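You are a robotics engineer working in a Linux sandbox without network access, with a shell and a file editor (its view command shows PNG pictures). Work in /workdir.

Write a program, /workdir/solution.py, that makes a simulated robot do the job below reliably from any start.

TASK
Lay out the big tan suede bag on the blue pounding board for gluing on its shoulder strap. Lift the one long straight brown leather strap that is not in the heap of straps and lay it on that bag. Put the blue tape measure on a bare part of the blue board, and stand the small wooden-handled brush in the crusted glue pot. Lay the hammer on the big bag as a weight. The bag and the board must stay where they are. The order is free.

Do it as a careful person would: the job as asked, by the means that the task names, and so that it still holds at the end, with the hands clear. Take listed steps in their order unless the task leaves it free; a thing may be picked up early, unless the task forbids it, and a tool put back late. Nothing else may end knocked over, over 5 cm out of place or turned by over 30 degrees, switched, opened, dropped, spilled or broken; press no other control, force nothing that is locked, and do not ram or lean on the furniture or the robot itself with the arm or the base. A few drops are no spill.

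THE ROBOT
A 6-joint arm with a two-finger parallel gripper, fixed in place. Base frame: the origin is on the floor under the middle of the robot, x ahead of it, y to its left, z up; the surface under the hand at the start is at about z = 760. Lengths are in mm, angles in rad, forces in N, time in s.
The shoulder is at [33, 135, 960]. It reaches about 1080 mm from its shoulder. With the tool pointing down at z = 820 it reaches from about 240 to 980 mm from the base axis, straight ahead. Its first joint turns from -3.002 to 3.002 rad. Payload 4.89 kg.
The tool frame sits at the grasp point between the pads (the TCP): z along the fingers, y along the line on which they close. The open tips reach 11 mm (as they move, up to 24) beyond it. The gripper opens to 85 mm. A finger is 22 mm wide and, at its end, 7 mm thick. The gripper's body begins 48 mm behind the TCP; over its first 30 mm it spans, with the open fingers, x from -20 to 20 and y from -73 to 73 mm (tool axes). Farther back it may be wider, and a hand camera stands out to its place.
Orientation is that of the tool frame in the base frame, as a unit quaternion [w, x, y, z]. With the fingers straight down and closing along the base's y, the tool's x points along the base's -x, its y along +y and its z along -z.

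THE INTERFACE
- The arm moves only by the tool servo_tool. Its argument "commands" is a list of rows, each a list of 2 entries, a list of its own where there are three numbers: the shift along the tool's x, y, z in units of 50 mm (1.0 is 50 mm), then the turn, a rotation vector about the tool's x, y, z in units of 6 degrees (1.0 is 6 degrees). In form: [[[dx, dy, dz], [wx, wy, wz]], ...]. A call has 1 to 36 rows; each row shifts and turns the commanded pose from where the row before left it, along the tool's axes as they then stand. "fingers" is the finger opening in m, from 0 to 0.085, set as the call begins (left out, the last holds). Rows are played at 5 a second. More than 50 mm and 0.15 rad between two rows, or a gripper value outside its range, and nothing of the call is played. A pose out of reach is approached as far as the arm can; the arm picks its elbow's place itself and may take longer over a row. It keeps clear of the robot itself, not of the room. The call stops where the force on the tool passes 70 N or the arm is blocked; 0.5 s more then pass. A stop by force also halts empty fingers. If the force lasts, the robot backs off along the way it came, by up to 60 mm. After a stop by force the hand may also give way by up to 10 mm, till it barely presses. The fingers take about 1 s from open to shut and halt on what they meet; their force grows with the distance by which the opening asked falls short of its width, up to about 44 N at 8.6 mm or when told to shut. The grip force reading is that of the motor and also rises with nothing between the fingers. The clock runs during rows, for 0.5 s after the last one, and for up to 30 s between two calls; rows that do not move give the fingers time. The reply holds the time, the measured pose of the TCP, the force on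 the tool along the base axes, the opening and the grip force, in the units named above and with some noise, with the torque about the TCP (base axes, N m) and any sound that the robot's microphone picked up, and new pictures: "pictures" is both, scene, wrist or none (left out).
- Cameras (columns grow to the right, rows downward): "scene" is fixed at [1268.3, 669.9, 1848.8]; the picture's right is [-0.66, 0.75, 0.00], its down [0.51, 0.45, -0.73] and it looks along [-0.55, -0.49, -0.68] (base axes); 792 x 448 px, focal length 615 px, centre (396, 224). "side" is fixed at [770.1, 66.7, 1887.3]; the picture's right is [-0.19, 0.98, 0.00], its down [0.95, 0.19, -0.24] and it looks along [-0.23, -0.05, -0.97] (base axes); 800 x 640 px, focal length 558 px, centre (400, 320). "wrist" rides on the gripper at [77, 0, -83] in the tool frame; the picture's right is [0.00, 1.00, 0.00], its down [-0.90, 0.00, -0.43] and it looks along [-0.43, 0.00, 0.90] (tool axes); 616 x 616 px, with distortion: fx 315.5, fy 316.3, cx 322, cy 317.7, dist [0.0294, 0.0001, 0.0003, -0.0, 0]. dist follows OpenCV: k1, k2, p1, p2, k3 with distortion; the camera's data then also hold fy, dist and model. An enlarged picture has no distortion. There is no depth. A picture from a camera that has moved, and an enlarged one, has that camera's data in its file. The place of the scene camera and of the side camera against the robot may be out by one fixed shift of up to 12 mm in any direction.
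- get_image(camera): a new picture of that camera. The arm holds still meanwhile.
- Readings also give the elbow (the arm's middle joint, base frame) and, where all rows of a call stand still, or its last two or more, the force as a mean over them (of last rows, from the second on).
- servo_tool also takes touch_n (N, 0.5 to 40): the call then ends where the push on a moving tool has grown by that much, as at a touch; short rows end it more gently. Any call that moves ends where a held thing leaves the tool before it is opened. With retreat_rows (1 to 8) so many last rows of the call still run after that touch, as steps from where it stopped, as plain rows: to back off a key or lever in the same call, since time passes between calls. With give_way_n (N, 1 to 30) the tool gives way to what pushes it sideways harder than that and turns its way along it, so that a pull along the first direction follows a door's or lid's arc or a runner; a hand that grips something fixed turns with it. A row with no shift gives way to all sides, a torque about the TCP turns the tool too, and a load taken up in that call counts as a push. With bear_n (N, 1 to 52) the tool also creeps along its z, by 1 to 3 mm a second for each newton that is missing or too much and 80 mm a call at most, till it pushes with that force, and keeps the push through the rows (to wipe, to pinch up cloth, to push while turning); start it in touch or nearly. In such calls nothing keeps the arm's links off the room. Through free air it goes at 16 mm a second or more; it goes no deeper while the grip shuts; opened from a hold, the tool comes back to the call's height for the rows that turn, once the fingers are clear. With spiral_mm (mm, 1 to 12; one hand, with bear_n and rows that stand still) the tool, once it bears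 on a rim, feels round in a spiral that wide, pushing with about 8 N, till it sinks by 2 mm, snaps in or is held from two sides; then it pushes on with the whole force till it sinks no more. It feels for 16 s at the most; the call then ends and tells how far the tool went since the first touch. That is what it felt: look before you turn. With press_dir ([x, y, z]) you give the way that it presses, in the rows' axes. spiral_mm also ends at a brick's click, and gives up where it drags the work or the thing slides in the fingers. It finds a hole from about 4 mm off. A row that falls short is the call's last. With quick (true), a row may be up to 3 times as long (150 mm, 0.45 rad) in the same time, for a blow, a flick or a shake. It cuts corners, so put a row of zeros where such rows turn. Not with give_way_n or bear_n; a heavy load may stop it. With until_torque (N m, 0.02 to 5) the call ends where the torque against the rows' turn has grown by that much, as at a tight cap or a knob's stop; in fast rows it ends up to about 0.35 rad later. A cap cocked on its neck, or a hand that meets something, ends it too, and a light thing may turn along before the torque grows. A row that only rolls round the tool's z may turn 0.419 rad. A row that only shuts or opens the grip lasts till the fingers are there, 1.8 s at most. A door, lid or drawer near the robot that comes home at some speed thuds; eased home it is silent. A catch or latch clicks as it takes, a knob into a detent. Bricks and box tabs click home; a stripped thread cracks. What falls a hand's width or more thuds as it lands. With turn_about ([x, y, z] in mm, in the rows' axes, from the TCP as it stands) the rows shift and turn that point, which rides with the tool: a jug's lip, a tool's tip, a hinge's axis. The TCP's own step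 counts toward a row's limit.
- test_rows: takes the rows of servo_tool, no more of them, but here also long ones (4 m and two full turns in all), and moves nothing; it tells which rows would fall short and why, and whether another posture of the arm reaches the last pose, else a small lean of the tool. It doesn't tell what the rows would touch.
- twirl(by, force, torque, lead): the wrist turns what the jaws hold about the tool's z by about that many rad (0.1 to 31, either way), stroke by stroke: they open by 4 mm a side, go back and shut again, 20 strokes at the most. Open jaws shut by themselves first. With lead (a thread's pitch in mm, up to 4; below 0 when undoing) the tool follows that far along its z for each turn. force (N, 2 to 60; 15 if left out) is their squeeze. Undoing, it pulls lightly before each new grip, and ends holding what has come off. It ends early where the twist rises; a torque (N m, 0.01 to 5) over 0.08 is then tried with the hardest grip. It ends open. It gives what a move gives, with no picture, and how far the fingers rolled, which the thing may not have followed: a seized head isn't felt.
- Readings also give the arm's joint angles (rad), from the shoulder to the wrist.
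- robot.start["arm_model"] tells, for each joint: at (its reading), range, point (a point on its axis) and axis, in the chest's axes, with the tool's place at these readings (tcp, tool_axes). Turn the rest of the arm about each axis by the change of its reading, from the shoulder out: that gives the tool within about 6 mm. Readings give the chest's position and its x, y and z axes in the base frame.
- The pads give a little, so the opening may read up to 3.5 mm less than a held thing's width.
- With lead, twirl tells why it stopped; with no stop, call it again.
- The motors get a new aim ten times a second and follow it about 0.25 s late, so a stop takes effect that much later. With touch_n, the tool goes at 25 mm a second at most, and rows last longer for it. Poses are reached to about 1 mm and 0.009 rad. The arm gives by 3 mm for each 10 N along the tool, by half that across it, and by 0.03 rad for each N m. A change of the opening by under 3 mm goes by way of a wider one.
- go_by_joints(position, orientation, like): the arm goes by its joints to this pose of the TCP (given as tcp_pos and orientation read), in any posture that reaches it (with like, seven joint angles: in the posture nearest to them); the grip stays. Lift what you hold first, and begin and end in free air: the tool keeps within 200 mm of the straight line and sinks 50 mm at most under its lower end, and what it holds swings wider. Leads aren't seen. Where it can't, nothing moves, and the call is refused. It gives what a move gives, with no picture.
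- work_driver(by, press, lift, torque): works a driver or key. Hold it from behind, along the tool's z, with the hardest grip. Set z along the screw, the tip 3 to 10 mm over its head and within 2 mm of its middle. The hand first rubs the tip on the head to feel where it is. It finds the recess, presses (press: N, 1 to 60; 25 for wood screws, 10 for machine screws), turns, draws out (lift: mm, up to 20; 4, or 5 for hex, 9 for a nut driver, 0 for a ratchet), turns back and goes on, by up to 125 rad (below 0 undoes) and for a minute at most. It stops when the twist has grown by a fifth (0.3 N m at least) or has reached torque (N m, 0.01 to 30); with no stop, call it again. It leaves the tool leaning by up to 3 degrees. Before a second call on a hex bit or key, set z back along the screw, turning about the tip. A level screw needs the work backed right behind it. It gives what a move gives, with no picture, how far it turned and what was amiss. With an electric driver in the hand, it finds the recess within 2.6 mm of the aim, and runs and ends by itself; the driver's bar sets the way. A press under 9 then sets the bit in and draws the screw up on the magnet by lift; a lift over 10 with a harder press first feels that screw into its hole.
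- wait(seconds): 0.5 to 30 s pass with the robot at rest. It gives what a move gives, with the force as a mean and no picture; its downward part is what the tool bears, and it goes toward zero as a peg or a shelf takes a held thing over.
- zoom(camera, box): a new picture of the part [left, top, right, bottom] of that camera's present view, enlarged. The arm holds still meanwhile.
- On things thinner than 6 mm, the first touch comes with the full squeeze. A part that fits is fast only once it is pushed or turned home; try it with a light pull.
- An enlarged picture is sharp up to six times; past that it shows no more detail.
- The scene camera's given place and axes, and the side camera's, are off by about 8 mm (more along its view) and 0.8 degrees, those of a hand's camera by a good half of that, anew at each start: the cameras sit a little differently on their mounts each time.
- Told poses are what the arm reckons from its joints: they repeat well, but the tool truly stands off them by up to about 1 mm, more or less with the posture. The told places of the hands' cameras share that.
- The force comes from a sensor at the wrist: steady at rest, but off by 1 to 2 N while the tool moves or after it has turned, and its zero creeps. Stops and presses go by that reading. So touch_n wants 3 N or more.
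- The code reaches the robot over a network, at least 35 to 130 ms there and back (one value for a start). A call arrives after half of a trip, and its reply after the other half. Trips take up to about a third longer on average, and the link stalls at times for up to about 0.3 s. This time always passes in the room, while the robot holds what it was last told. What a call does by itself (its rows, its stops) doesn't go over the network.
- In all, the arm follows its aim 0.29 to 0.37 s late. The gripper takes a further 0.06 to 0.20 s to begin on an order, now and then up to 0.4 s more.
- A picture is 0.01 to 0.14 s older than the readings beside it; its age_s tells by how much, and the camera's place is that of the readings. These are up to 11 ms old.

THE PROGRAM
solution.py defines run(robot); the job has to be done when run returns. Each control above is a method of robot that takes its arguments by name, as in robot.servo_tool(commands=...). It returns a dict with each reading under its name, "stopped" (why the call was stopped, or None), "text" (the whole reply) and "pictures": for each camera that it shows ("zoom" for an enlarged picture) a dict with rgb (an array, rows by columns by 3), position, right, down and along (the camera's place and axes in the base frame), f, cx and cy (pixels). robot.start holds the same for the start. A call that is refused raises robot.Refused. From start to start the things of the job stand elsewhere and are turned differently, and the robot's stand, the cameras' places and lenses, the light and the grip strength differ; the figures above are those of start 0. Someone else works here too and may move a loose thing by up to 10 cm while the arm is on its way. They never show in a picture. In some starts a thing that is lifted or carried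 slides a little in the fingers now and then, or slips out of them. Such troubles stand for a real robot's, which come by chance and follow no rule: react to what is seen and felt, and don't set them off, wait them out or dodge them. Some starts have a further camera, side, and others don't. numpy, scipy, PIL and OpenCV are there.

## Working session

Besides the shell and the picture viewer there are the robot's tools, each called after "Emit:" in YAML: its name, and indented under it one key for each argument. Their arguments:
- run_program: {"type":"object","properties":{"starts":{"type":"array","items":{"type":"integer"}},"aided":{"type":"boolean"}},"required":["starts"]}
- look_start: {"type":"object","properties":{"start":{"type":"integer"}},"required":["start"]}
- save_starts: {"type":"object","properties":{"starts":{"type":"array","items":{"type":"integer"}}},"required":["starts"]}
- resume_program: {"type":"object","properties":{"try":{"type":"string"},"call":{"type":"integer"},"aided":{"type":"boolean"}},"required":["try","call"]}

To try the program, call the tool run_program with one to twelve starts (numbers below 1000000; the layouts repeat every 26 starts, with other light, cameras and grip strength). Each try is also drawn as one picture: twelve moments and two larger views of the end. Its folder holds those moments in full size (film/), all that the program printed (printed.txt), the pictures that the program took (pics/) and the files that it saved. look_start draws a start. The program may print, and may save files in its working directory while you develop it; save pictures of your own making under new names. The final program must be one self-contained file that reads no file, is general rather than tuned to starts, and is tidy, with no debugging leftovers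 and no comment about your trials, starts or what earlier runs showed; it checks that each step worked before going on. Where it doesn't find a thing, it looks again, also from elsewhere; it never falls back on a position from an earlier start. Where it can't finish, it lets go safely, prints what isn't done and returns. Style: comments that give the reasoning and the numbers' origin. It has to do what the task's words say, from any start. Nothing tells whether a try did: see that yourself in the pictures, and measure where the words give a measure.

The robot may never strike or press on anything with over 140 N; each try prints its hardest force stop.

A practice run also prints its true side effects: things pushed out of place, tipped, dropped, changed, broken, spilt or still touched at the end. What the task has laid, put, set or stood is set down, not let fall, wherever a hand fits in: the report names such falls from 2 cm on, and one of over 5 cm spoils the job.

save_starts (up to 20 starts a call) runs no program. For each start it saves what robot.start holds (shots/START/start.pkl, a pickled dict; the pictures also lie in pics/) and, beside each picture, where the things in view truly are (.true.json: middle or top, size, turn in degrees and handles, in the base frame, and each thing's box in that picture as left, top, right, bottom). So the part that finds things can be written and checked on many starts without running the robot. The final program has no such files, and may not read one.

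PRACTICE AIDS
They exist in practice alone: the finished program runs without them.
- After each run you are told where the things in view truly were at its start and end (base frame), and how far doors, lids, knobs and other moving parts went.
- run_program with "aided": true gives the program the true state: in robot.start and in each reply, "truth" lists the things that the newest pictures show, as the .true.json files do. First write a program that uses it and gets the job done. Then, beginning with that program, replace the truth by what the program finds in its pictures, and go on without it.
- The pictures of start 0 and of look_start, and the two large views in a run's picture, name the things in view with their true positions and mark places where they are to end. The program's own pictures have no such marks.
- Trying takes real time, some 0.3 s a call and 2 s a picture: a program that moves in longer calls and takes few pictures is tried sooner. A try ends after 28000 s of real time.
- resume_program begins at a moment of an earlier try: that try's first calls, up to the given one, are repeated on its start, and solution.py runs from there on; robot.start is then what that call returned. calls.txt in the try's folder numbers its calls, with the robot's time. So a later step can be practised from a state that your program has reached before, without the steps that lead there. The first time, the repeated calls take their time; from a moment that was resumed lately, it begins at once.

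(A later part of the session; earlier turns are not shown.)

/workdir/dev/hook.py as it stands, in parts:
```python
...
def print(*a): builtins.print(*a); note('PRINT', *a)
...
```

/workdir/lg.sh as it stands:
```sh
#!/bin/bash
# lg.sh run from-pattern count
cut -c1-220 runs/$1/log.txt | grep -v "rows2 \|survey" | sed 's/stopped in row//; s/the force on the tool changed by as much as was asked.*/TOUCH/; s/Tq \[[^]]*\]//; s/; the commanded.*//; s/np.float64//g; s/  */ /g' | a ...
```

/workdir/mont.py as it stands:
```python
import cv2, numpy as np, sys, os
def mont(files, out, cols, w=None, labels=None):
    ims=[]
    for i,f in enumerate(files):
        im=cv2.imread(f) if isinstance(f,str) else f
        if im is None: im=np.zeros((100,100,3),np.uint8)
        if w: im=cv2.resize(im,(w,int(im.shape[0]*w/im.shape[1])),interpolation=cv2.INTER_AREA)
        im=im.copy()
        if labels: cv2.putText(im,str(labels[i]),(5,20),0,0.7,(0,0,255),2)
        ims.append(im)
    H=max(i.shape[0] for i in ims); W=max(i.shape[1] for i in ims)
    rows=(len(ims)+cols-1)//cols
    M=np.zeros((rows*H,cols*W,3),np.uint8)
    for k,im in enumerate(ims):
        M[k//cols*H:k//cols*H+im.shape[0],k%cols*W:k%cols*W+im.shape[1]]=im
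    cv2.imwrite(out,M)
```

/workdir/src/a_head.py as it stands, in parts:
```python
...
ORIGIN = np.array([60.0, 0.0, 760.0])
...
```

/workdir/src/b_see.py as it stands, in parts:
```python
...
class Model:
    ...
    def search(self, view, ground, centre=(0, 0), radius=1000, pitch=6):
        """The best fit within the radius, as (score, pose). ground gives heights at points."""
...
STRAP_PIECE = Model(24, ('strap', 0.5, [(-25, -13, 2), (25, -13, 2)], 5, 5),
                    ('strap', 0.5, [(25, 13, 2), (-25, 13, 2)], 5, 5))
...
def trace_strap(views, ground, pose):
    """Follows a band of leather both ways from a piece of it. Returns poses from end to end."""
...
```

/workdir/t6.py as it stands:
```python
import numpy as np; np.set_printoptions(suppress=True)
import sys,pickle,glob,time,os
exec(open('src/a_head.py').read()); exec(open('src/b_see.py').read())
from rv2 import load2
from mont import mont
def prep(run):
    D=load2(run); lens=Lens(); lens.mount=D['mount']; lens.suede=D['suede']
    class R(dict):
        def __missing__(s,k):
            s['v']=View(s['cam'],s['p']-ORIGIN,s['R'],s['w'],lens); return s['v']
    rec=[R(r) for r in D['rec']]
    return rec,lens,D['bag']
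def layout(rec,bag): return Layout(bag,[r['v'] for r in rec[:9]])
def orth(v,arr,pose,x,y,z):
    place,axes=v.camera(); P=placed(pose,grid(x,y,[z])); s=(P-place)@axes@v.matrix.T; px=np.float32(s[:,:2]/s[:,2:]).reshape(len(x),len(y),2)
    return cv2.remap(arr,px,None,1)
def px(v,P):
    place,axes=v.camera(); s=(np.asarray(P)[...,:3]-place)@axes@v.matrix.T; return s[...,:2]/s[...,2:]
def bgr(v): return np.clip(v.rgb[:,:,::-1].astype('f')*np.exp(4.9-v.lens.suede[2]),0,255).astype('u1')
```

Emit:
run_program:
  starts: [140,141,142,143,144,145,146,147,148,149,150,151]
  aided: true

```text
start 140: the program ran to its end; ended at 459 s after 313 calls; force stops 0; side effects: none; picture: runs/020_start140/film.png
truly, at the start (base frame, mm): long shoulder strap middle [400.0, 48.0, 761.0], its own corners [[379.0, 367.0, 761.0], [396.0, -273.0, 761.0], [422.0, -272.0, 761.0], [405.0, 368.0, 761.0]], 100% lying open; suede shoulder bag middle [754.0, 412.0, 788.0]; tape measure middle [448.0, 84.0, 793.0], turned -102.0 degrees; pounding board top [825.0, 335.0, 770.0], turned -87.0 degrees; glue brush middle [533.0, -15.0, 763.0], turned 163.0 degrees; crusted glue pot middle [478.0, -309.0, 801.0], turned 51.0 degrees; cobbler's hammer middle [685.0, -208.0, 774.0], turned -90.0 degrees
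truly, at the end (base frame, mm): long shoulder strap middle [572.0, 266.0, 798.0], its own corners [[704.0, 489.0, 817.0], [420.0, 291.0, 786.0], [421.0, 292.0, 760.0], [680.0, 498.0, 822.0]], 79% lying open; suede shoulder bag middle [755.0, 413.0, 786.0]; tape measure middle [662.0, 126.0, 803.0], turned 178.0 degrees; pounding board top [825.0, 335.0, 770.0], turned -87.0 degrees; glue brush middle [489.0, -287.0, 839.0], turned -119.0 degrees; crusted glue pot middle [478.0, -309.0, 801.0], turned 51.0 degrees; cobbler's hammer middle [845.0, 251.0, 793.0], turned -55.0 degrees; leather offcut middle [829.0, -181.0, 761.0], its own corners [[868.0, -145.0, 761.0], [779.0, -198.0, 761.0], [790.0, -217.0, 761.0], [879.0, -164.0, 761.0]], 100% lying open; small suede bag with D-rings middle [913.0, -393.0, 803.0]; green rubber mat middle [885.0, -301.0, 761.0], its own corners [[1043.0, -255.0, 761.0], [732.0, -241.0, 761.0], [728.0, -346.0, 761.0], [1038.0, -360.0, 761.0]], 100% lying open; small flat olive suede bag middle [872.0, -405.0, 776.0]; small flat tan suede bag middle [842.0, -439.0, 766.0]; leather offcut middle [912.0, -245.0, 763.0], its own corners [[943.0, -222.0, 761.0], [873.0, -247.0, 763.0], [881.0, -268.0, 764.0], [950.0, -243.0, 761.0]], 100% lying open; front D-ring of the small bag middle [953.0, -373.0, 825.0], turned 75.0 degrees; leather offcut middle [921.0, -185.0, 762.0], its own corners [[942.0, -154.0, 761.0], [886.0, -198.0, 761.0], [900.0, -216.0, 763.0], [955.0, -171.0, 763.0]], 100% lying open
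strap: it slipped out of the fingers
strap: the long strap is nowhere to be seen
strap: the long strap is nowhere to be seen
strap: the long strap is nowhere to be seen
strap: the long strap is nowhere to be seen
strap: the long strap is nowhere to be seen
strap: the long strap is nowhere to be seen
Not done: the strap isn't on the bag.

start 141: the program ran to its end; ended at 646 s after 409 calls; force stops 0; side effects: none; picture: runs/020_start141/film.png
truly, at the start (base frame, mm): long shoulder strap middle [400.0, -51.0, 761.0], its own corners [[379.0, 269.0, 761.0], [395.0, -371.0, 761.0], [421.0, -370.0, 761.0], [405.0, 269.0, 761.0]], 100% lying open; suede shoulder bag middle [754.0, 312.0, 788.0]; tape measure middle [311.0, -69.0, 793.0], turned -23.0 degrees; pounding board top [825.0, 235.0, 770.0], turned -87.0 degrees; glue brush middle [503.0, -164.0, 763.0], turned 93.0 degrees; crusted glue pot middle [500.0, -507.0, 801.0], turned -177.0 degrees; cobbler's hammer middle [685.0, -308.0, 774.0], turned -90.0 degrees; front D-ring middle [819.0, 353.0, 786.0], turned 74.0 degrees
truly, at the end (base frame, mm): long shoulder strap middle [804.0, 307.0, 791.0], its own corners [[1052.0, 507.0, 782.0], [550.0, 118.0, 826.0], [566.0, 99.0, 821.0], [1066.0, 486.0, 779.0]], 100% lying open; suede shoulder bag middle [754.0, 312.0, 786.0]; tape measure middle [659.0, 27.0, 803.0], turned -1.0 degrees; pounding board top [825.0, 235.0, 770.0], turned -87.0 degrees; glue brush middle [528.0, -482.0, 868.0], turned -134.0 degrees; crusted glue pot middle [504.0, -504.0, 801.0], turned -176.0 degrees; cobbler's hammer middle [847.0, 146.0, 793.0], turned -56.0 degrees
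brush: the brush is nowhere to be seen
brush: the brush is nowhere to be seen
brush: the brush is nowhere to be seen
brush: the brush is nowhere to be seen
brush: the brush is nowhere to be seen
brush: the brush is nowhere to be seen
Not done: the brush isn't standing in the pot.

start 142: the program ran to its end; ended at 945 s after 634 calls; force stops 0; side effects: none; picture: runs/020_start142/film.png
truly, at the start (base frame, mm): long shoulder strap middle [351.0, -101.0, 762.0], its own corners [[329.0, 218.0, 761.0], [348.0, -421.0, 761.0], [374.0, -420.0, 761.0], [355.0, 219.0, 761.0]], 100% lying open; suede shoulder bag middle [704.0, 262.0, 788.0]; tape measure middle [473.0, -32.0, 793.0], turned -59.0 degrees; pounding board top [775.0, 185.0, 770.0], turned -87.0 degrees; glue brush middle [416.0, -197.0, 763.0], turned -130.0 degrees; crusted glue pot middle [457.0, -379.0, 801.0], turned -80.0 degrees; cobbler's hammer middle [635.0, -358.0, 774.0], turned -90.0 degrees; blue pounding board middle [775.0, 185.0, 765.0], turned -87.0 degrees; leather offcut middle [779.0, -331.0, 761.0], its own corners [[818.0, -295.0, 761.0], [729.0, -348.0, 761.0], [740.0, -367.0, 761.0], [829.0, -313.0, 761.0]], 100% lying open
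truly, at the end (base frame, mm): long shoulder strap middle [753.0, 258.0, 793.0], its own corners [[1005.0, 452.0, 782.0], [494.0, 78.0, 830.0], [509.0, 57.0, 824.0], [1019.0, 431.0, 777.0]], 100% lying open; suede shoulder bag middle [704.0, 263.0, 786.0]; tape measure middle [608.0, -20.0, 803.0], turned -1.0 degrees; pounding board top [775.0, 185.0, 770.0], turned -87.0 degrees; glue brush middle [475.0, -349.0, 868.0], turned -123.0 degrees; crusted glue pot middle [457.0, -379.0, 801.0], turned -80.0 degrees; cobbler's hammer middle [825.0, 55.0, 794.0], turned -56.0 degrees; blue pounding board middle [775.0, 185.0, 765.0], turned -87.0 degrees; front D-ring middle [769.0, 304.0, 782.0], turned 73.0 degrees; leather offcut middle [779.0, -331.0, 761.0], its own corners [[818.0, -295.0, 761.0], [729.0, -348.0, 761.0], [740.0, -367.0, 761.0], [829.0, -313.0, 761.0]], 100% lying open; back D-ring middle [905.0, 264.0, 772.0], turned -106.0 degrees; leather offcut middle [871.0, -334.0, 762.0], its own corners [[892.0, -303.0, 761.0], [836.0, -348.0, 761.0], [850.0, -365.0, 763.0], [905.0, -320.0, 763.0]], 100% lying open
tape: it slipped out of the fingers
brush: the brush is nowhere to be seen
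brush: the brush is nowhere to be seen
brush: the brush is nowhere to be seen
brush: the brush is nowhere to be seen
brush: the brush is nowhere to be seen
brush: the brush is nowhere to be seen
strap: it is no longer where it was seen
strap: it is no longer where it was seen
strap: it is no longer where it was seen
strap: the long strap is nowhere to be seen
strap: it is no longer where it was seen
strap: the long strap is nowhere to be seen
Not done: the brush isn't standing in the pot; the strap isn't on the bag.

start 143: the program ran to its end; ended at 602 s after 395 calls; force stops 0; side effects: none; picture: runs/020_start143/film.png
truly, at the start (base frame, mm): long shoulder strap middle [401.0, -51.0, 762.0], its own corners [[379.0, 268.0, 761.0], [398.0, -371.0, 761.0], [424.0, -370.0, 761.0], [405.0, 269.0, 761.0]], 100% lying open; suede shoulder bag middle [754.0, 312.0, 788.0]; tape measure middle [342.0, -70.0, 793.0], turned -179.0 degrees; pounding board top [825.0, 235.0, 770.0], turned -87.0 degrees; glue brush middle [478.0, -153.0, 763.0], turned 42.0 degrees; crusted glue pot middle [489.0, -473.0, 801.0], turned 160.0 degrees; cobbler's hammer middle [685.0, -308.0, 774.0], turned -90.0 degrees
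truly, at the end (base frame, mm): long shoulder strap middle [805.0, 310.0, 791.0], its own corners [[1055.0, 507.0, 781.0], [548.0, 127.0, 831.0], [563.0, 106.0, 825.0], [1069.0, 486.0, 778.0]], 100% lying open; suede shoulder bag middle [754.0, 312.0, 786.0]; tape measure middle [661.0, 28.0, 803.0], turned 180.0 degrees; pounding board top [825.0, 235.0, 770.0], turned -87.0 degrees; glue brush middle [512.0, -444.0, 868.0], turned -130.0 degrees; crusted glue pot middle [490.0, -470.0, 801.0], turned 160.0 degrees; cobbler's hammer middle [846.0, 149.0, 793.0], turned -57.0 degrees
brush: the brush is nowhere to be seen
brush: the brush is nowhere to be seen
brush: the brush is nowhere to be seen
brush: the brush is nowhere to be seen
brush: the brush is nowhere to be seen
brush: the brush is nowhere to be seen
Not done: the brush isn't standing in the pot.

start 144: the program ran to its end; ended at 654 s after 477 calls; force stops 0; side effects: none; picture: runs/020_start144/film.png
truly, at the start (base frame, mm): long shoulder strap middle [248.0, 318.0, 761.0], its own corners [[7.0, 529.0, 761.0], [470.0, 87.0, 761.0], [488.0, 106.0, 761.0], [25.0, 548.0, 761.0]], 100% lying open; suede shoulder bag middle [242.0, 825.0, 788.0]; tape measure middle [111.0, 539.0, 793.0], turned -90.0 degrees; pounding board top [346.0, 820.0, 770.0], turned -42.0 degrees; glue brush middle [519.0, 189.0, 763.0], turned 42.0 degrees; crusted glue pot middle [656.0, 72.0, 801.0], turned 141.0 degrees; cobbler's hammer middle [632.0, 338.0, 774.0], turned -45.0 degrees; front D-ring middle [259.0, 899.0, 786.0], turned 119.0 degrees; blue pounding board middle [346.0, 820.0, 765.0], turned -42.0 degrees
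truly, at the end (base frame, mm): long shoulder strap middle [271.0, 869.0, 793.0], its own corners [[311.0, 1184.0, 780.0], [206.0, 563.0, 843.0], [230.0, 557.0, 836.0], [336.0, 1180.0, 777.0]], 100% lying open; suede shoulder bag middle [245.0, 829.0, 786.0]; tape measure middle [377.0, 554.0, 803.0], turned -136.0 degrees; pounding board top [346.0, 820.0, 770.0], turned -42.0 degrees; glue brush middle [644.0, 107.0, 868.0], turned -73.0 degrees; crusted glue pot middle [655.0, 75.0, 801.0], turned 141.0 degrees; cobbler's hammer middle [426.0, 778.0, 793.0], turned -10.0 degrees
tape: it slipped out of the fingers
tape: a finger came down on something
tape: it slipped out of the fingers
brush: the brush is nowhere to be seen
brush: the brush is nowhere to be seen
brush: the brush is nowhere to be seen
brush: the brush is nowhere to be seen
brush: the brush is nowhere to be seen
brush: the brush is nowhere to be seen
Not done: the brush isn't standing in the pot.

start 145: the program ran to its end; ended at 569 s after 384 calls; force stops 0; side effects: none; picture: runs/020_start145/film.png
truly, at the start (base frame, mm): long shoulder strap middle [400.0, -51.0, 761.0], its own corners [[379.0, 269.0, 761.0], [395.0, -371.0, 761.0], [421.0, -370.0, 761.0], [405.0, 269.0, 761.0]], 100% lying open; suede shoulder bag middle [754.0, 312.0, 788.0]; tape measure middle [459.0, 233.0, 793.0], turned -160.0 degrees; pounding board top [825.0, 235.0, 770.0], turned -87.0 degrees; glue brush middle [302.0, -139.0, 763.0], turned 117.0 degrees; crusted glue pot middle [550.0, -300.0, 801.0], turned -90.0 degrees; cobbler's hammer middle [685.0, -308.0, 774.0], turned -90.0 degrees
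truly, at the end (base frame, mm): long shoulder strap middle [801.0, 317.0, 793.0], its own corners [[1050.0, 513.0, 780.0], [541.0, 139.0, 836.0], [555.0, 118.0, 829.0], [1066.0, 492.0, 779.0]], 100% lying open; suede shoulder bag middle [754.0, 312.0, 786.0]; tape measure middle [660.0, 30.0, 803.0], turned 178.0 degrees; pounding board top [825.0, 235.0, 770.0], turned -87.0 degrees; glue brush middle [563.0, -265.0, 868.0], turned -111.0 degrees; crusted glue pot middle [552.0, -295.0, 801.0], turned -90.0 degrees; cobbler's hammer middle [847.0, 148.0, 793.0], turned -56.0 degrees
brush: the brush is nowhere to be seen
brush: the brush is nowhere to be seen
brush: the brush is nowhere to be seen
brush: the brush is nowhere to be seen
brush: the brush is nowhere to be seen
brush: the brush is nowhere to be seen
Not done: the brush isn't standing in the pot.

start 146: the program ran to its end; ended at 1039 s after 666 calls; force stops 0; side effects: none; picture: runs/020_start146/film.png
truly, at the start (base frame, mm): long shoulder strap middle [350.0, -101.0, 761.0], its own corners [[329.0, 219.0, 761.0], [345.0, -421.0, 761.0], [371.0, -420.0, 761.0], [355.0, 219.0, 761.0]], 100% lying open; suede shoulder bag middle [704.0, 262.0, 788.0]; tape measure middle [450.0, -20.0, 793.0], turned -90.0 degrees; pounding board top [775.0, 185.0, 770.0], turned -87.0 degrees; glue brush middle [460.0, -163.0, 763.0], turned -90.0 degrees; crusted glue pot middle [500.0, -350.0, 801.0], turned -90.0 degrees; cobbler's hammer middle [635.0, -358.0, 774.0], turned -90.0 degrees; leather offcut middle [779.0, -331.0, 761.0], its own corners [[818.0, -295.0, 761.0], [729.0, -348.0, 761.0], [740.0, -367.0, 761.0], [829.0, -314.0, 761.0]], 100% lying open
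truly, at the end (base frame, mm): long shoulder strap middle [756.0, 258.0, 790.0], its own corners [[995.0, 468.0, 780.0], [509.0, 62.0, 823.0], [525.0, 42.0, 818.0], [1011.0, 448.0, 777.0]], 100% lying open; suede shoulder bag middle [699.0, 264.0, 786.0]; tape measure middle [609.0, -27.0, 803.0], turned -1.0 degrees; pounding board top [775.0, 185.0, 770.0], turned -87.0 degrees; glue brush middle [517.0, -320.0, 868.0], turned -118.0 degrees; crusted glue pot middle [501.0, -349.0, 801.0], turned -90.0 degrees; cobbler's hammer middle [797.0, 101.0, 793.0], turned -55.0 degrees; blue pounding board middle [775.0, 185.0, 765.0], turned -87.0 degrees; front D-ring middle [763.0, 307.0, 781.0], turned 75.0 degrees; back D-ring middle [901.0, 271.0, 772.0], turned -104.0 degrees
brush: the brush is nowhere to be seen
brush: the brush is nowhere to be seen
brush: the brush is nowhere to be seen
brush: the brush is nowhere to be seen
brush: the brush is nowhere to be seen
brush: the brush is nowhere to be seen
strap: it is no longer where it was seen
strap: it is no longer where it was seen
strap: it is no longer where it was seen
strap: it is no longer where it was seen
strap: it is no longer where it was seen
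strap: it is no longer where it was seen
strap: it is no longer where it was seen
Not done: the brush isn't standing in the pot; the strap isn't on the bag.

start 147: the program ran to its end; ended at 1005 s after 673 calls; force stops 0; side effects: none; picture: runs/020_start147/film.png
truly, at the start (base frame, mm): long shoulder strap middle [400.0, -1.0, 761.0], its own corners [[379.0, 319.0, 761.0], [395.0, -321.0, 761.0], [421.0, -320.0, 761.0], [405.0, 319.0, 761.0]], 100% lying open; suede shoulder bag middle [754.0, 362.0, 788.0]; tape measure middle [500.0, 80.0, 793.0], turned -90.0 degrees; pounding board top [825.0, 285.0, 770.0], turned -87.0 degrees; glue brush middle [510.0, -63.0, 763.0], turned -90.0 degrees; crusted glue pot middle [550.0, -250.0, 801.0], turned -90.0 degrees; cobbler's hammer middle [685.0, -258.0, 774.0], turned -90.0 degrees
truly, at the end (base frame, mm): long shoulder strap middle [803.0, 362.0, 792.0], its own corners [[1059.0, 552.0, 780.0], [544.0, 184.0, 834.0], [559.0, 163.0, 828.0], [1073.0, 531.0, 776.0]], 100% lying open; suede shoulder bag middle [754.0, 363.0, 786.0]; tape measure middle [659.0, 73.0, 803.0], turned 179.0 degrees; pounding board top [825.0, 285.0, 770.0], turned -87.0 degrees; glue brush middle [560.0, -217.0, 868.0], turned -107.0 degrees; crusted glue pot middle [550.0, -250.0, 801.0], turned -90.0 degrees; cobbler's hammer middle [850.0, 192.0, 793.0], turned -57.0 degrees; blue pounding board middle [825.0, 285.0, 765.0], turned -87.0 degrees; front D-ring middle [819.0, 404.0, 781.0], turned 74.0 degrees; leather offcut middle [829.0, -231.0, 761.0], its own corners [[868.0, -195.0, 761.0], [779.0, -248.0, 761.0], [790.0, -267.0, 761.0], [879.0, -213.0, 761.0]], 100% lying open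; back D-ring middle [955.0, 364.0, 772.0], turned -106.0 degrees; leather offcut middle [921.0, -234.0, 762.0], its own corners [[942.0, -203.0, 761.0], [886.0, -248.0, 761.0], [900.0, -265.0, 763.0], [955.0, -220.0, 763.0]], 100% lying open
hammer: it slipped out of the fingers
hammer: it slipped out of the fingers
tape: it slipped out of the fingers
brush: the brush is nowhere to be seen
brush: the brush is nowhere to be seen
brush: the brush is nowhere to be seen
brush: the brush is nowhere to be seen
brush: the brush is nowhere to be seen
brush: the brush is nowhere to be seen
strap: it is no longer where it was seen
strap: it is no longer where it was seen
strap: it is no longer where it was seen
strap: it is no longer where it was seen
strap: it is no longer where it was seen
strap: it is no longer where it was seen
Not done: the brush isn't standing in the pot; the strap isn't on the bag.

start 148: the program ran to its end; ended at 921 s after 589 calls; force stops 0; side effects: none; picture: runs/020_start148/film.png
truly, at the start (base frame, mm): long shoulder strap middle [400.0, -151.0, 761.0], its own corners [[378.0, 169.0, 761.0], [398.0, -471.0, 761.0], [424.0, -470.0, 761.0], [404.0, 169.0, 761.0]], 100% lying open; suede shoulder bag middle [754.0, 212.0, 788.0]; tape measure middle [458.0, -43.0, 793.0], turned 91.0 degrees; pounding board top [825.0, 135.0, 770.0], turned -87.0 degrees; glue brush middle [432.0, -191.0, 765.0], turned 53.0 degrees; crusted glue pot middle [523.0, -464.0, 801.0], turned -102.0 degrees; cobbler's hammer middle [685.0, -408.0, 774.0], turned -90.0 degrees
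truly, at the end (base frame, mm): long shoulder strap middle [810.0, 233.0, 798.0], its own corners [[1080.0, 386.0, 791.0], [586.0, 23.0, 835.0], [602.0, 10.0, 819.0], [1083.0, 376.0, 767.0]], 62% lying open; suede shoulder bag middle [749.0, 215.0, 786.0]; tape measure middle [661.0, -75.0, 803.0], turned 179.0 degrees; pounding board top [825.0, 135.0, 770.0], turned -87.0 degrees; glue brush middle [547.0, -437.0, 868.0], turned -129.0 degrees; crusted glue pot middle [525.0, -462.0, 801.0], turned -102.0 degrees; cobbler's hammer middle [845.0, 53.0, 793.0], turned -54.0 degrees; blue pounding board middle [825.0, 135.0, 765.0], turned -87.0 degrees; leather offcut middle [829.0, -381.0, 761.0], its own corners [[868.0, -345.0, 761.0], [778.0, -398.0, 761.0], [790.0, -417.0, 761.0], [879.0, -364.0, 761.0]], 100% lying open; front D-ring middle [813.0, 258.0, 780.0], turned 76.0 degrees; leather offcut middle [921.0, -385.0, 762.0], its own corners [[942.0, -354.0, 761.0], [886.0, -398.0, 761.0], [899.0, -416.0, 763.0], [955.0, -371.0, 763.0]], 100% lying open; back D-ring middle [950.0, 223.0, 772.0], turned -104.0 degrees
brush: the brush is nowhere to be seen
brush: the brush is nowhere to be seen
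brush: the brush is nowhere to be seen
brush: the brush is nowhere to be seen
brush: the brush is nowhere to be seen
strap: the long strap is nowhere to be seen
strap: the long strap is nowhere to be seen
strap: the long strap is nowhere to be seen
strap: the long strap is nowhere to be seen
strap: the long strap is nowhere to be seen
strap: the long strap is nowhere to be seen
Not done: the brush isn't standing in the pot; the strap isn't on the bag.

start 149: the program ran to its end; ended at 638 s after 391 calls; force stops 0; side effects: none; picture: runs/020_start149/film.png
truly, at the start (base frame, mm): long shoulder strap middle [400.0, -251.0, 761.0], its own corners [[379.0, 69.0, 761.0], [395.0, -571.0, 761.0], [421.0, -570.0, 761.0], [405.0, 69.0, 761.0]], 100% lying open; suede shoulder bag middle [754.0, 112.0, 788.0]; tape measure middle [445.0, 40.0, 793.0], turned 107.0 degrees; pounding board top [825.0, 35.0, 770.0], turned -87.0 degrees; glue brush middle [290.0, -231.0, 763.0], turned 84.0 degrees; crusted glue pot middle [488.0, -687.0, 801.0], turned 120.0 degrees; cobbler's hammer middle [685.0, -508.0, 774.0], turned -90.0 degrees
truly, at the end (base frame, mm): long shoulder strap middle [799.0, 118.0, 792.0], its own corners [[1040.0, 324.0, 778.0], [546.0, -69.0, 833.0], [561.0, -90.0, 827.0], [1056.0, 304.0, 777.0]], 100% lying open; suede shoulder bag middle [753.0, 112.0, 786.0]; tape measure middle [661.0, -175.0, 803.0], turned -179.0 degrees; pounding board top [825.0, 35.0, 770.0], turned -87.0 degrees; glue brush middle [526.0, -674.0, 868.0], turned 21.0 degrees; crusted glue pot middle [499.0, -685.0, 801.0], turned 120.0 degrees; cobbler's hammer middle [846.0, -45.0, 793.0], turned -54.0 degrees
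brush: the brush is nowhere to be seen
brush: the brush is nowhere to be seen
brush: the brush is nowhere to be seen
brush: the brush is nowhere to be seen
brush: the brush is nowhere to be seen
All done.

start 150: the program ran to its end; ended at 658 s after 405 calls; force stops 0; side effects: none; picture: runs/020_start150/film.png
truly, at the start (base frame, mm): long shoulder strap middle [401.0, -48.0, 761.0], its own corners [[377.0, 271.0, 761.0], [399.0, -368.0, 761.0], [425.0, -367.0, 761.0], [403.0, 272.0, 761.0]], 100% lying open; suede shoulder bag middle [754.0, 312.0, 788.0]; tape measure middle [384.0, -114.0, 795.0], turned 167.0 degrees; pounding board top [825.0, 235.0, 770.0], turned -87.0 degrees; glue brush middle [470.0, -146.0, 763.0], turned 78.0 degrees; crusted glue pot middle [509.0, -430.0, 801.0], turned 62.0 degrees; cobbler's hammer middle [685.0, -308.0, 774.0], turned -90.0 degrees
truly, at the end (base frame, mm): long shoulder strap middle [806.0, 310.0, 790.0], its own corners [[1044.0, 522.0, 780.0], [557.0, 115.0, 825.0], [574.0, 95.0, 820.0], [1060.0, 501.0, 778.0]], 100% lying open; suede shoulder bag middle [750.0, 315.0, 786.0]; tape measure middle [660.0, 24.0, 803.0], turned 179.0 degrees; pounding board top [825.0, 235.0, 770.0], turned -87.0 degrees; glue brush middle [530.0, -403.0, 868.0], turned -126.0 degrees; crusted glue pot middle [509.0, -430.0, 801.0], turned 62.0 degrees; cobbler's hammer middle [844.0, 153.0, 793.0], turned -54.0 degrees
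brush: the brush is nowhere to be seen
brush: the brush is nowhere to be seen
brush: the brush is nowhere to be seen
brush: the brush is nowhere to be seen
brush: the brush is nowhere to be seen
brush: the brush is nowhere to be seen
Not done: the brush isn't standing in the pot.

start 151: the program ran to its end; ended at 618 s after 405 calls; force stops 0; side effects: none; picture: runs/020_start151/film.png
truly, at the start (base frame, mm): long shoulder strap middle [400.0, -51.0, 761.0], its own corners [[379.0, 269.0, 761.0], [395.0, -371.0, 761.0], [421.0, -370.0, 761.0], [405.0, 269.0, 761.0]], 100% lying open; suede shoulder bag middle [754.0, 312.0, 788.0]; tape measure middle [468.0, 30.0, 793.0], turned -58.0 degrees; pounding board top [825.0, 235.0, 770.0], turned -87.0 degrees; glue brush middle [308.0, -203.0, 763.0], turned -72.0 degrees; crusted glue pot middle [485.0, -427.0, 801.0], turned -136.0 degrees; cobbler's hammer middle [685.0, -308.0, 774.0], turned -90.0 degrees
truly, at the end (base frame, mm): long shoulder strap middle [812.0, 303.0, 789.0], its own corners [[1045.0, 519.0, 780.0], [569.0, 101.0, 816.0], [586.0, 82.0, 812.0], [1062.0, 499.0, 779.0]], 100% lying open; suede shoulder bag middle [754.0, 312.0, 786.0]; tape measure middle [659.0, 26.0, 803.0], turned -2.0 degrees; pounding board top [825.0, 235.0, 770.0], turned -87.0 degrees; glue brush middle [505.0, -396.0, 868.0], turned -124.0 degrees; crusted glue pot middle [486.0, -425.0, 801.0], turned -137.0 degrees; cobbler's hammer middle [847.0, 148.0, 793.0], turned -56.0 degrees
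brush: the brush is nowhere to be seen
brush: the brush is nowhere to be seen
brush: the brush is nowhere to be seen
brush: the brush is nowhere to be seen
brush: the brush is nowhere to be seen
brush: the brush is nowhere to be seen
Not done: the brush isn't standing in the pot.
```

```bash
cd /workdir; for s in 140 141 142 143 144 145 146 147 148 149 150 151; do echo "== $s: $(grep handle_over runs/020_start$s/log.txt | awk '{print $2}' | tr '\n' ' ') | $(grep 'trace 1 views' runs/020_start$s/log.txt | awk '{print $4}' | tr '\n' ' ')"; done; grep -n "pic.*brush" runs/020_start141/log.txt | head -12 | cut -c1-150; ls -la solution.py; wc -l src/*
```

```text
== 140: 0.55 0.71  | 328 
== 141: 0.16 0.18 0.17 0.15 0.15 0.17  | 326 649 651 
== 142: 0.07 0.06 0.05 0.07 0.07 0.1  | 326 86 393 394 394 392 
== 143: 0.09 0.07 0.08 0.09 0.11 0.13  | 330 651 650 
== 144: 0.1 0.12 0.1 0.13 0.14 0.14  | 314 648 647 
== 145: 0.18 0.16 0.17 0.16 0.16 0.15  | 312 651 652 
== 146: 0.15 0.19 0.11 0.12 0.13 0.13  | 324 648 391 376 378 374 378 376 378 376 
== 147: 0.08 0.08 0.13 0.11 0.11 0.09  | 326 354 394 394 396 396 397 390 
== 148: 0.13 0.13 0.13 0.16 0.11  | 324 0 
== 149: 0.18 0.22 0.15 0.16 0.16 0.16 0.22  | 322 651 652 
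== 150: 0.16 0.15 0.12 0.16 0.18 0.13  | 324 653 652 
== 151: 0.15 0.15 0.12 0.12 0.14 0.13  | 322 648 648 
92:  pic 15 brush/find ([443.0, -164.0, 3.0], 93.0, 0, None)
96:  pic 16 brush/find ([443.0, -164.0, 3.0], 93.0, 0, None)
106:  pic 17 brush/approach ([443.0, -164.0, 3.0], 93.0, 0, None)
117:  pic 18 brush ([379.0, -569.0, 198.0], -135.0, 0, None)
133:  pic 19 brush/find ([468.0, -482.0, 108.0], -134.0, 86, None)
137:  pic 20 brush ([468.0, -482.0, 108.0], -134.0, 86, None)
140:  pic 21 brush ([468.0, -482.0, 108.0], -134.0, 86, None)
144:  pic 22 brush/find ([468.0, -482.0, 108.0], -134.0, 86, None)
148:  pic 23 brush/find ([468.0, -482.0, 108.0], -134.0, 86, None)
151:  pic 24 brush/find ([468.0, -482.0, 108.0], -134.0, 86, None)
155:  pic 25 brush/find/leads/survey ([468.0, -482.0, 108.0], -134.0, 86, None)
158:  pic 26 brush/find/leads/survey ([468.0, -482.0, 108.0], -134.0, 86, None)
-rw-r--r-- 1 agent agent 51378 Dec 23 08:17 solution.py
   58 src/a_head.py
  339 src/b_see.py
  133 src/c_arm.py
  400 src/d_job.py
  930 total
```

```bash
cd /workdir && cat > t10.py <<'P'
from t6 import *
L=[];N=[]
for s in (141,142,143,147,149,140):
    rec,lens,bag=prep(f'020_start{s}')
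    idx=[i for i,r in enumerate(rec) if r['tag']=='brush' and r['w']>80][:2]
    for i in idx:
        v=rec[i]['v']; c=np.array(rec[i]['T']['glue brush']['centre'])-ORIGIN; q=px(v,c)
        im=cv2.getRectSubPix(bgr(v),(200,200),(float(q[0]),float(q[1]))); L.append(im); N.append(f'{s}:{i}')
        P=c+np.c_[np.zeros((5,2)),[0,15,30,45,60]]; Q=px(v,P).round().astype(int)
        print(s,i,[(v.colour[b,a]-lens.suede).round(2).tolist() for a,b in Q[1::2]])
mont(L,'v/a.png',4,400,N)
P
python t10.py
```

```text
141 20 [[-0.15000000596046448, -0.07000000029802322, -0.7099999785423279], [-0.12999999523162842, -0.029999999329447746, -0.6800000071525574]]
141 21 [[-0.23999999463558197, 0.12999999523162842, -0.44999998807907104], [-0.2199999988079071, 0.10999999940395355, -0.5799999833106995]]
142 23 [[-0.17000000178813934, -0.12999999523162842, -0.7799999713897705], [-0.15000000596046448, -0.11999999731779099, -0.8199999928474426]]
142 24 [[-0.1599999964237213, 0.05000000074505806, -0.4399999976158142], [-0.15000000596046448, -0.029999999329447746, -0.5099999904632568]]
143 20 [[-0.12999999523162842, -0.11999999731779099, -0.9200000166893005], [-0.12999999523162842, -0.10000000149011612, -0.9200000166893005]]
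143 21 [[-0.25999999046325684, 0.12999999523162842, -0.5299999713897705], [-0.10000000149011612, 0.05000000074505806, -0.38999998569488525]]
147 28 [[-0.23000000417232513, -0.07999999821186066, -0.949999988079071], [-0.2199999988079071, -0.05000000074505806, -0.8600000143051147]]
147 29 [[-0.28999999165534973, 0.17000000178813934, -0.6100000143051147], [-0.11999999731779099, 0.14000000059604645, -0.3100000023841858]]
149 20 [[-0.12999999523162842, -0.07999999821186066, -0.8500000238418579], [-0.15000000596046448, -0.03999999910593033, -0.8700000047683716]]
149 21 [[-0.17000000178813934, 0.12999999523162842, -0.6899999976158142], [-0.17000000178813934, 0.12999999523162842, -0.7200000286102295]]
140 20 [[-0.07000000029802322, 0.009999999776482582, -0.27000001072883606], [-0.07999999821186066, 0.019999999552965164, -0.18000000715255737]]
140 21 [[-0.05000000074505806, -0.05000000074505806, -0.4000000059604645], [-0.05000000074505806, -0.029999999329447746, -0.44999998807907104]]
```

View /workdir/v/a.png

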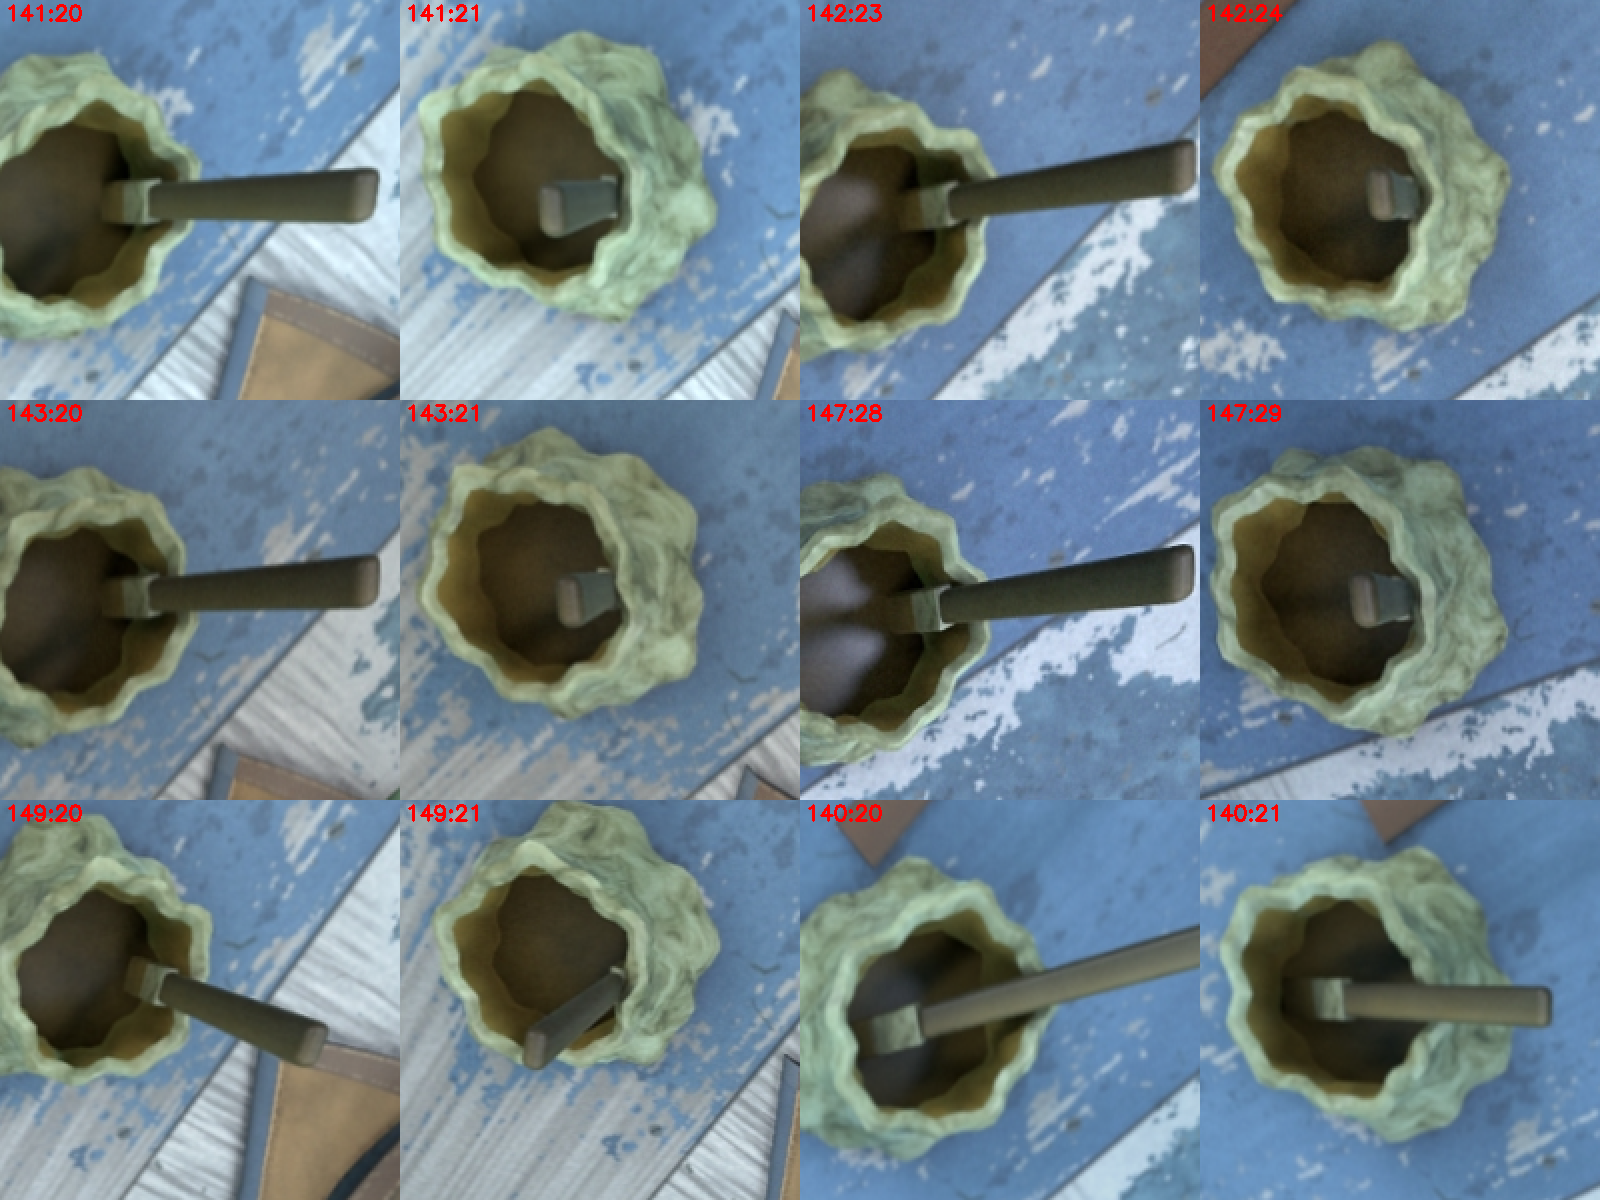

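```bash
cd /workdir && cat > t11.py <<'P'
from t6 import *
L=[];N=[]
for s in (142,146,147,148,140):
    rec,lens,bag=prep(f'020_start{s}'); lay=layout(rec,bag)
    idx=[i for i,r in enumerate(rec) if r['tag']=='strap/look_over_bag']
    idx=idx[-1:] if idx else [i for i,r in enumerate(rec) if r['tag']=='strap/survey'][:2]
    for i in idx:
        v=rec[i]['v']; sc,p=STRAP_PIECE.search(v,lay.ground,bag,150,8); im=bgr(v)
        if p is not None:
            line=trace_strap([v],lay.ground,p)
            for q in px(v,line): cv2.circle(im,(int(q[0]),int(q[1])),1,(0,255,0),-1)
        t=rec[i]['T']['long shoulder strap']; c=np.array(t['own_corners'])-ORIGIN
        P=np.linspace((c[0]+c[3])/2,(c[1]+c[2])/2,9)[1:-1]; Q=px(v,P).round().astype(int).clip(0,615)
        print(s,i,round(sc,2),[np.round((v.colour[b,a]-lens.suede).astype(float),2).tolist() for a,b in Q])
        L.append(im[20:500,60:540]); N.append(f'{s}:{i}')
mont(L,'v/a.png',3,600,N)
P
python t11.py; ./lg.sh 020_start140 "STEP brush" 70
```

```text
142 114 0.5 [[-0.05, 0.22, 0.05], [-0.01, 0.13, -0.36], [-0.02, 0.17, -0.08], [-0.0, 0.09, -0.01], [0.0, 0.05, 0.0], [-0.02, 0.17, -0.03], [-0.01, 0.18, -0.09]]
146 116 0.52 [[-0.01, 0.2, -0.01], [0.01, 0.12, -0.12], [0.02, 0.17, -0.04], [0.0, 0.12, -0.05], [0.0, 0.09, -0.03], [-0.03, 0.19, 0.07], [-0.01, 0.16, 0.01]]
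147 118 0.47 [[-0.03, 0.2, 0.04], [0.06, 0.11, -0.38], [-0.01, 0.16, 0.0], [0.01, 0.07, -0.01], [0.01, 0.04, 0.04], [-0.03, 0.13, -0.02], [-0.03, 0.16, -0.02]]
148 104 0.39 [[-0.8, 0.51, -0.4], [-0.89, 0.51, -0.31], [-0.31, 0.34, -0.27], [0.02, 0.01, -0.1], [0.02, 0.01, -0.52], [0.02, 0.0, -0.09], [0.01, 0.0, -0.04]]
140 23 0.4 [[0.01, 0.02, -0.14], [0.0, 0.02, -0.07], [-0.07, 0.11, -0.57], [-0.13, 0.1, -0.77], [-0.2, 0.25, -1.04], [-0.38, 0.47, -0.23], [-0.38, 0.46, -0.13]]
140 24 0.44 [[0.0, 0.03, -0.16], [0.0, 0.0, -0.1], [-0.02, 0.04, -0.21], [-0.09, 0.14, -0.81], [-0.44, 0.43, -1.08], [-0.36, 0.44, -0.13], [-0.37, 0.44, -0.08]]
STEP brush
 71 rows13 [ 466.4 -345.8 220. ] F [1.2, 0.2, 0.2] w 84.8 t 120.5 {'fingers': 0.085} 
 pic 15 brush/find ([473.0, -15.0, 3.0], 163.0, 0, None)
 fit POT r160 0.67 [ 417.5 -310. 0. ] 9 err [ -1.1 -0.2 -42. ]
 74 rows8 [557.2 -29.2 220.8] F [0.2, 0.0, 0.0] w 84.8 t 125.9 {'fingers': 0.085} 
 pic 16 brush/find ([473.0, -15.0, 3.0], 163.0, 0, None)
 fit BRUSH r160 0.79 [495. -23.5 0. ] 163 err [-23.5 1.7 0.4]
 trace 8 views 636 [ 346. -272.] [334. 363.]
 trace 8 views 636 [331. 363.] [ 347. -272.]
 trace 8 views 636 [ 352. -271.] [330. 363.]
 trace 8 views 630 [330. 356.] [ 346. -273.]
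 brush_grip ((-1.0), 0.0)
 77 rows24 [496.1 -23.1 220.6] F [3.0, 0.7, 0.6] w 30.1 t 135.2 {'fingers': 0.03} 
 78 rows3 [495.3 -23.2 120.2] F [2.5, 0.0, 0.4] w 30.1 t 136.5 
 pic 17 brush/approach ([473.0, -15.0, 3.0], 163.0, 0, None)
 fit BRUSH r30 0.77 [495.5 -23.5 0. ] 163 err [-24. 1.6 -0.2]
 81 rows1 [495.7 -24.2 120.5] F [2.8, 0.6, 0.5] w 30.1 t 138.8 
 82 rows23 [496.1 -23.5 30.8] F [-0.1, -0.5, -0.2] w 30.1 t 144.1 {'touch_n': 4} 
 83 rows7 [496.2 -23.7 23.9] F [-0.1, 0.2, 0.4] w 30.1 t 145.9 {'touch_n': 4} 6: TOUCH
 84 rows1 [496.1 -23.5 28.9] F [-0.4, 0.3, 0.0] w 30.1 t 146.8 
 85 rows1 [496.2 -23.6 25.2] F [-0.1, 0.6, 0.1] w 30.1 t 147.7 
 86 rows3 [496.3 -23.6 25.2] F [-0.1, 0.4, 0.1] w 13.1 t 149.6 {'fingers': 0.0} 
 87 rows8 [496. -24.1 220. ] F [-0.3, -0.1, -0.6] w 12.8 t 151.9 
 88 rows11 [ 390.9 -365.7 218. ] F [-0.4, 0.3, -0.5] w 12.8 t 154.8 
 pic 18 brush ([380.0, -388.0, 197.0], -117.0, 0, None)
 fit POT r160 0.69 [ 418.5 -311. 0. ] -11 err [ -1.2 -1.6 -61.5]
 91 rows13 [ 414.2 -319.4 229.4] F [-0.4, -1.9, 1.3] w 12.8 t 159.4 
 92 rows1 [ 414.9 -318.5 204.5] F [-0.4, -1.5, 1.4] w 12.8 t 160.3 
 94 rows21 [ 414.4 -318.5 135. ] F [-0.1, 1.1, 0.6] w 12.8 t 165.8 {'touch_n': 3} 20: TOUCH
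 95 rows1 [ 414.2 -319.1 136.8] F [0.0, 0.1, -0.4] w 12.8 t 166.7 
 96 rows7 [ 425.9 -297.1 137.5] F [0.0, -0.4, -0.1] w 12.8 t 168.8 
 97 rows1 [ 426.2 -296.9 135.3] F [-0.3, 0.2, -0.5] w 12.8 t 169.8 
 98 rows3 [ 426.2 -296.9 135.4] F [-0.3, 0.0, 0.0] w 24.8 t 171.2 {'fingers': 0.0248} 
 99 rows4 [ 401.7 -345.6 141.1] F [0.2, 0.2, -0.1] w 24.8 t 172.8 
 100 rows13 [ 379.3 -390.8 300.1] F [-0.3, 1.9, -1.0] w 24.8 t 176.1 
RESULT False cpu 3.6
STEP brush
 101 rows10 [ 468.1 -348.4 219.2] F [-1.6, 1.8, -1.1] w 85.1 t 178.8 {'fingers': 0.085} 
 pic 19 brush/find ([429.0, -287.0, 79.0], -119.0, 37, None)
 fit POT r160 0.66 [ 417.5 -310. 0. ] -11 err [ -1.1 -0.2 -62.4]
 104 rows3 [ 405.9 -427.3 280.3] F [-0.9, 1.4, -1.7] w 85.1 t 181.4 
 pic 20 brush ([429.0, -287.0, 79.0], -119.0, 37, None)
 107 rows5 [ 527.1 -265.5 280.3] F [-1.7, 1.5, -1.8] w 85.1 t 184.5 
 pic 21 brush ([429.0, -287.0, 79.0], -119.0, 37, None)
 handle_over 0.55
RESULT True cpu 0.5
STEP strap
 trace 8 views 636 [ 346. -272.] [334. 363.]
 trace 8 views 636 [331. 363.] [ 347. -272.]
 trace 8 views 636 [ 352. -271.] [330. 363.]
 trace 8 views 630 [330. 356.] [ 346. -273.]
 110 rows15 [336.5 198.4 218.4] F [-4.2, 1.4, -1.8] w 45.1 t 190.4 {'fingers': 0.045} 
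 pic 22 strap/approach ([340.0, 48.0, 1.0], None, None, 1.0)
 trace 1 views 328 [340. 37.] [332. 365.]
 114 rows1 [336.6 199.5 170.1] F [-4.0, 1.4, -1.5] w 45.1 t 193.7 
 115 rows36 [336.3 199.5 29.8] F [0.4, -0.4, -0.1] w 45.1 t 201.6 {'touch_n': 4} 
 116 rows7 [335.9 199.3 21.8] F [-0.3, 0.1, 0.6] w 45.1 t 203.4 {'touch_n': 4} 6: TOUCH
 117 rows1 [335.5 199.5 27.3] F [0.1, 0.1, -0.7] w 45.1 t 204.3 
 118 rows1 [335.6 199.4 24. ] F [0.1, 0.2, 0.4] w 45.1 t 205.2 
 119 rows3 [336.7 200.2 30.6] F [-1.6, 1.3, 19.7] w 18.9 t 208.1 {'fingers': 0.016} 
 120 rows3 [336.3 199.4 28.2] F [-3.0, 0.2, 12.4] w 6.4 t 214.2 {'fingers': 0.0} 
 121 rows20 [342.7 51.1 580.6] F [-0.4, 0.3, -0.5] w 1.6 t 218.9 
 122 rows14 [516.2 249.2 583.4] F [-0.6, 1.6, -0.1] w 1.3 t 222.5 
PRINT strap: it slipped out of the fingers
 123 rows3 [516.1 249.1 583.8] F [-0.1, 1.5, 0.7] w 17.3 t 224.2 {'fingers': 0.0173} 
 124 rows9 [516.2 247.1 219.7] F [1.4, 0.4, -0.1] w 17.3 t 226.7 
STEP strap
 125 rows12 [129.2 400.7 439.3] F [-0.1, -0.5, 0.0] w 85.1 t 229.8 {'fingers': 0.085} 
 128 rows6 [339.8 246.6 439.7] F [1.0, 0.4, -0.1] w 85.1 t 232.9 {'fingers': 0.085} 
 131 rows6 [419.5 -0. 440.1] F [1.6, 0.2, 0.3] w 85.1 t 236.0 {'fingers': 0.085} 
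```

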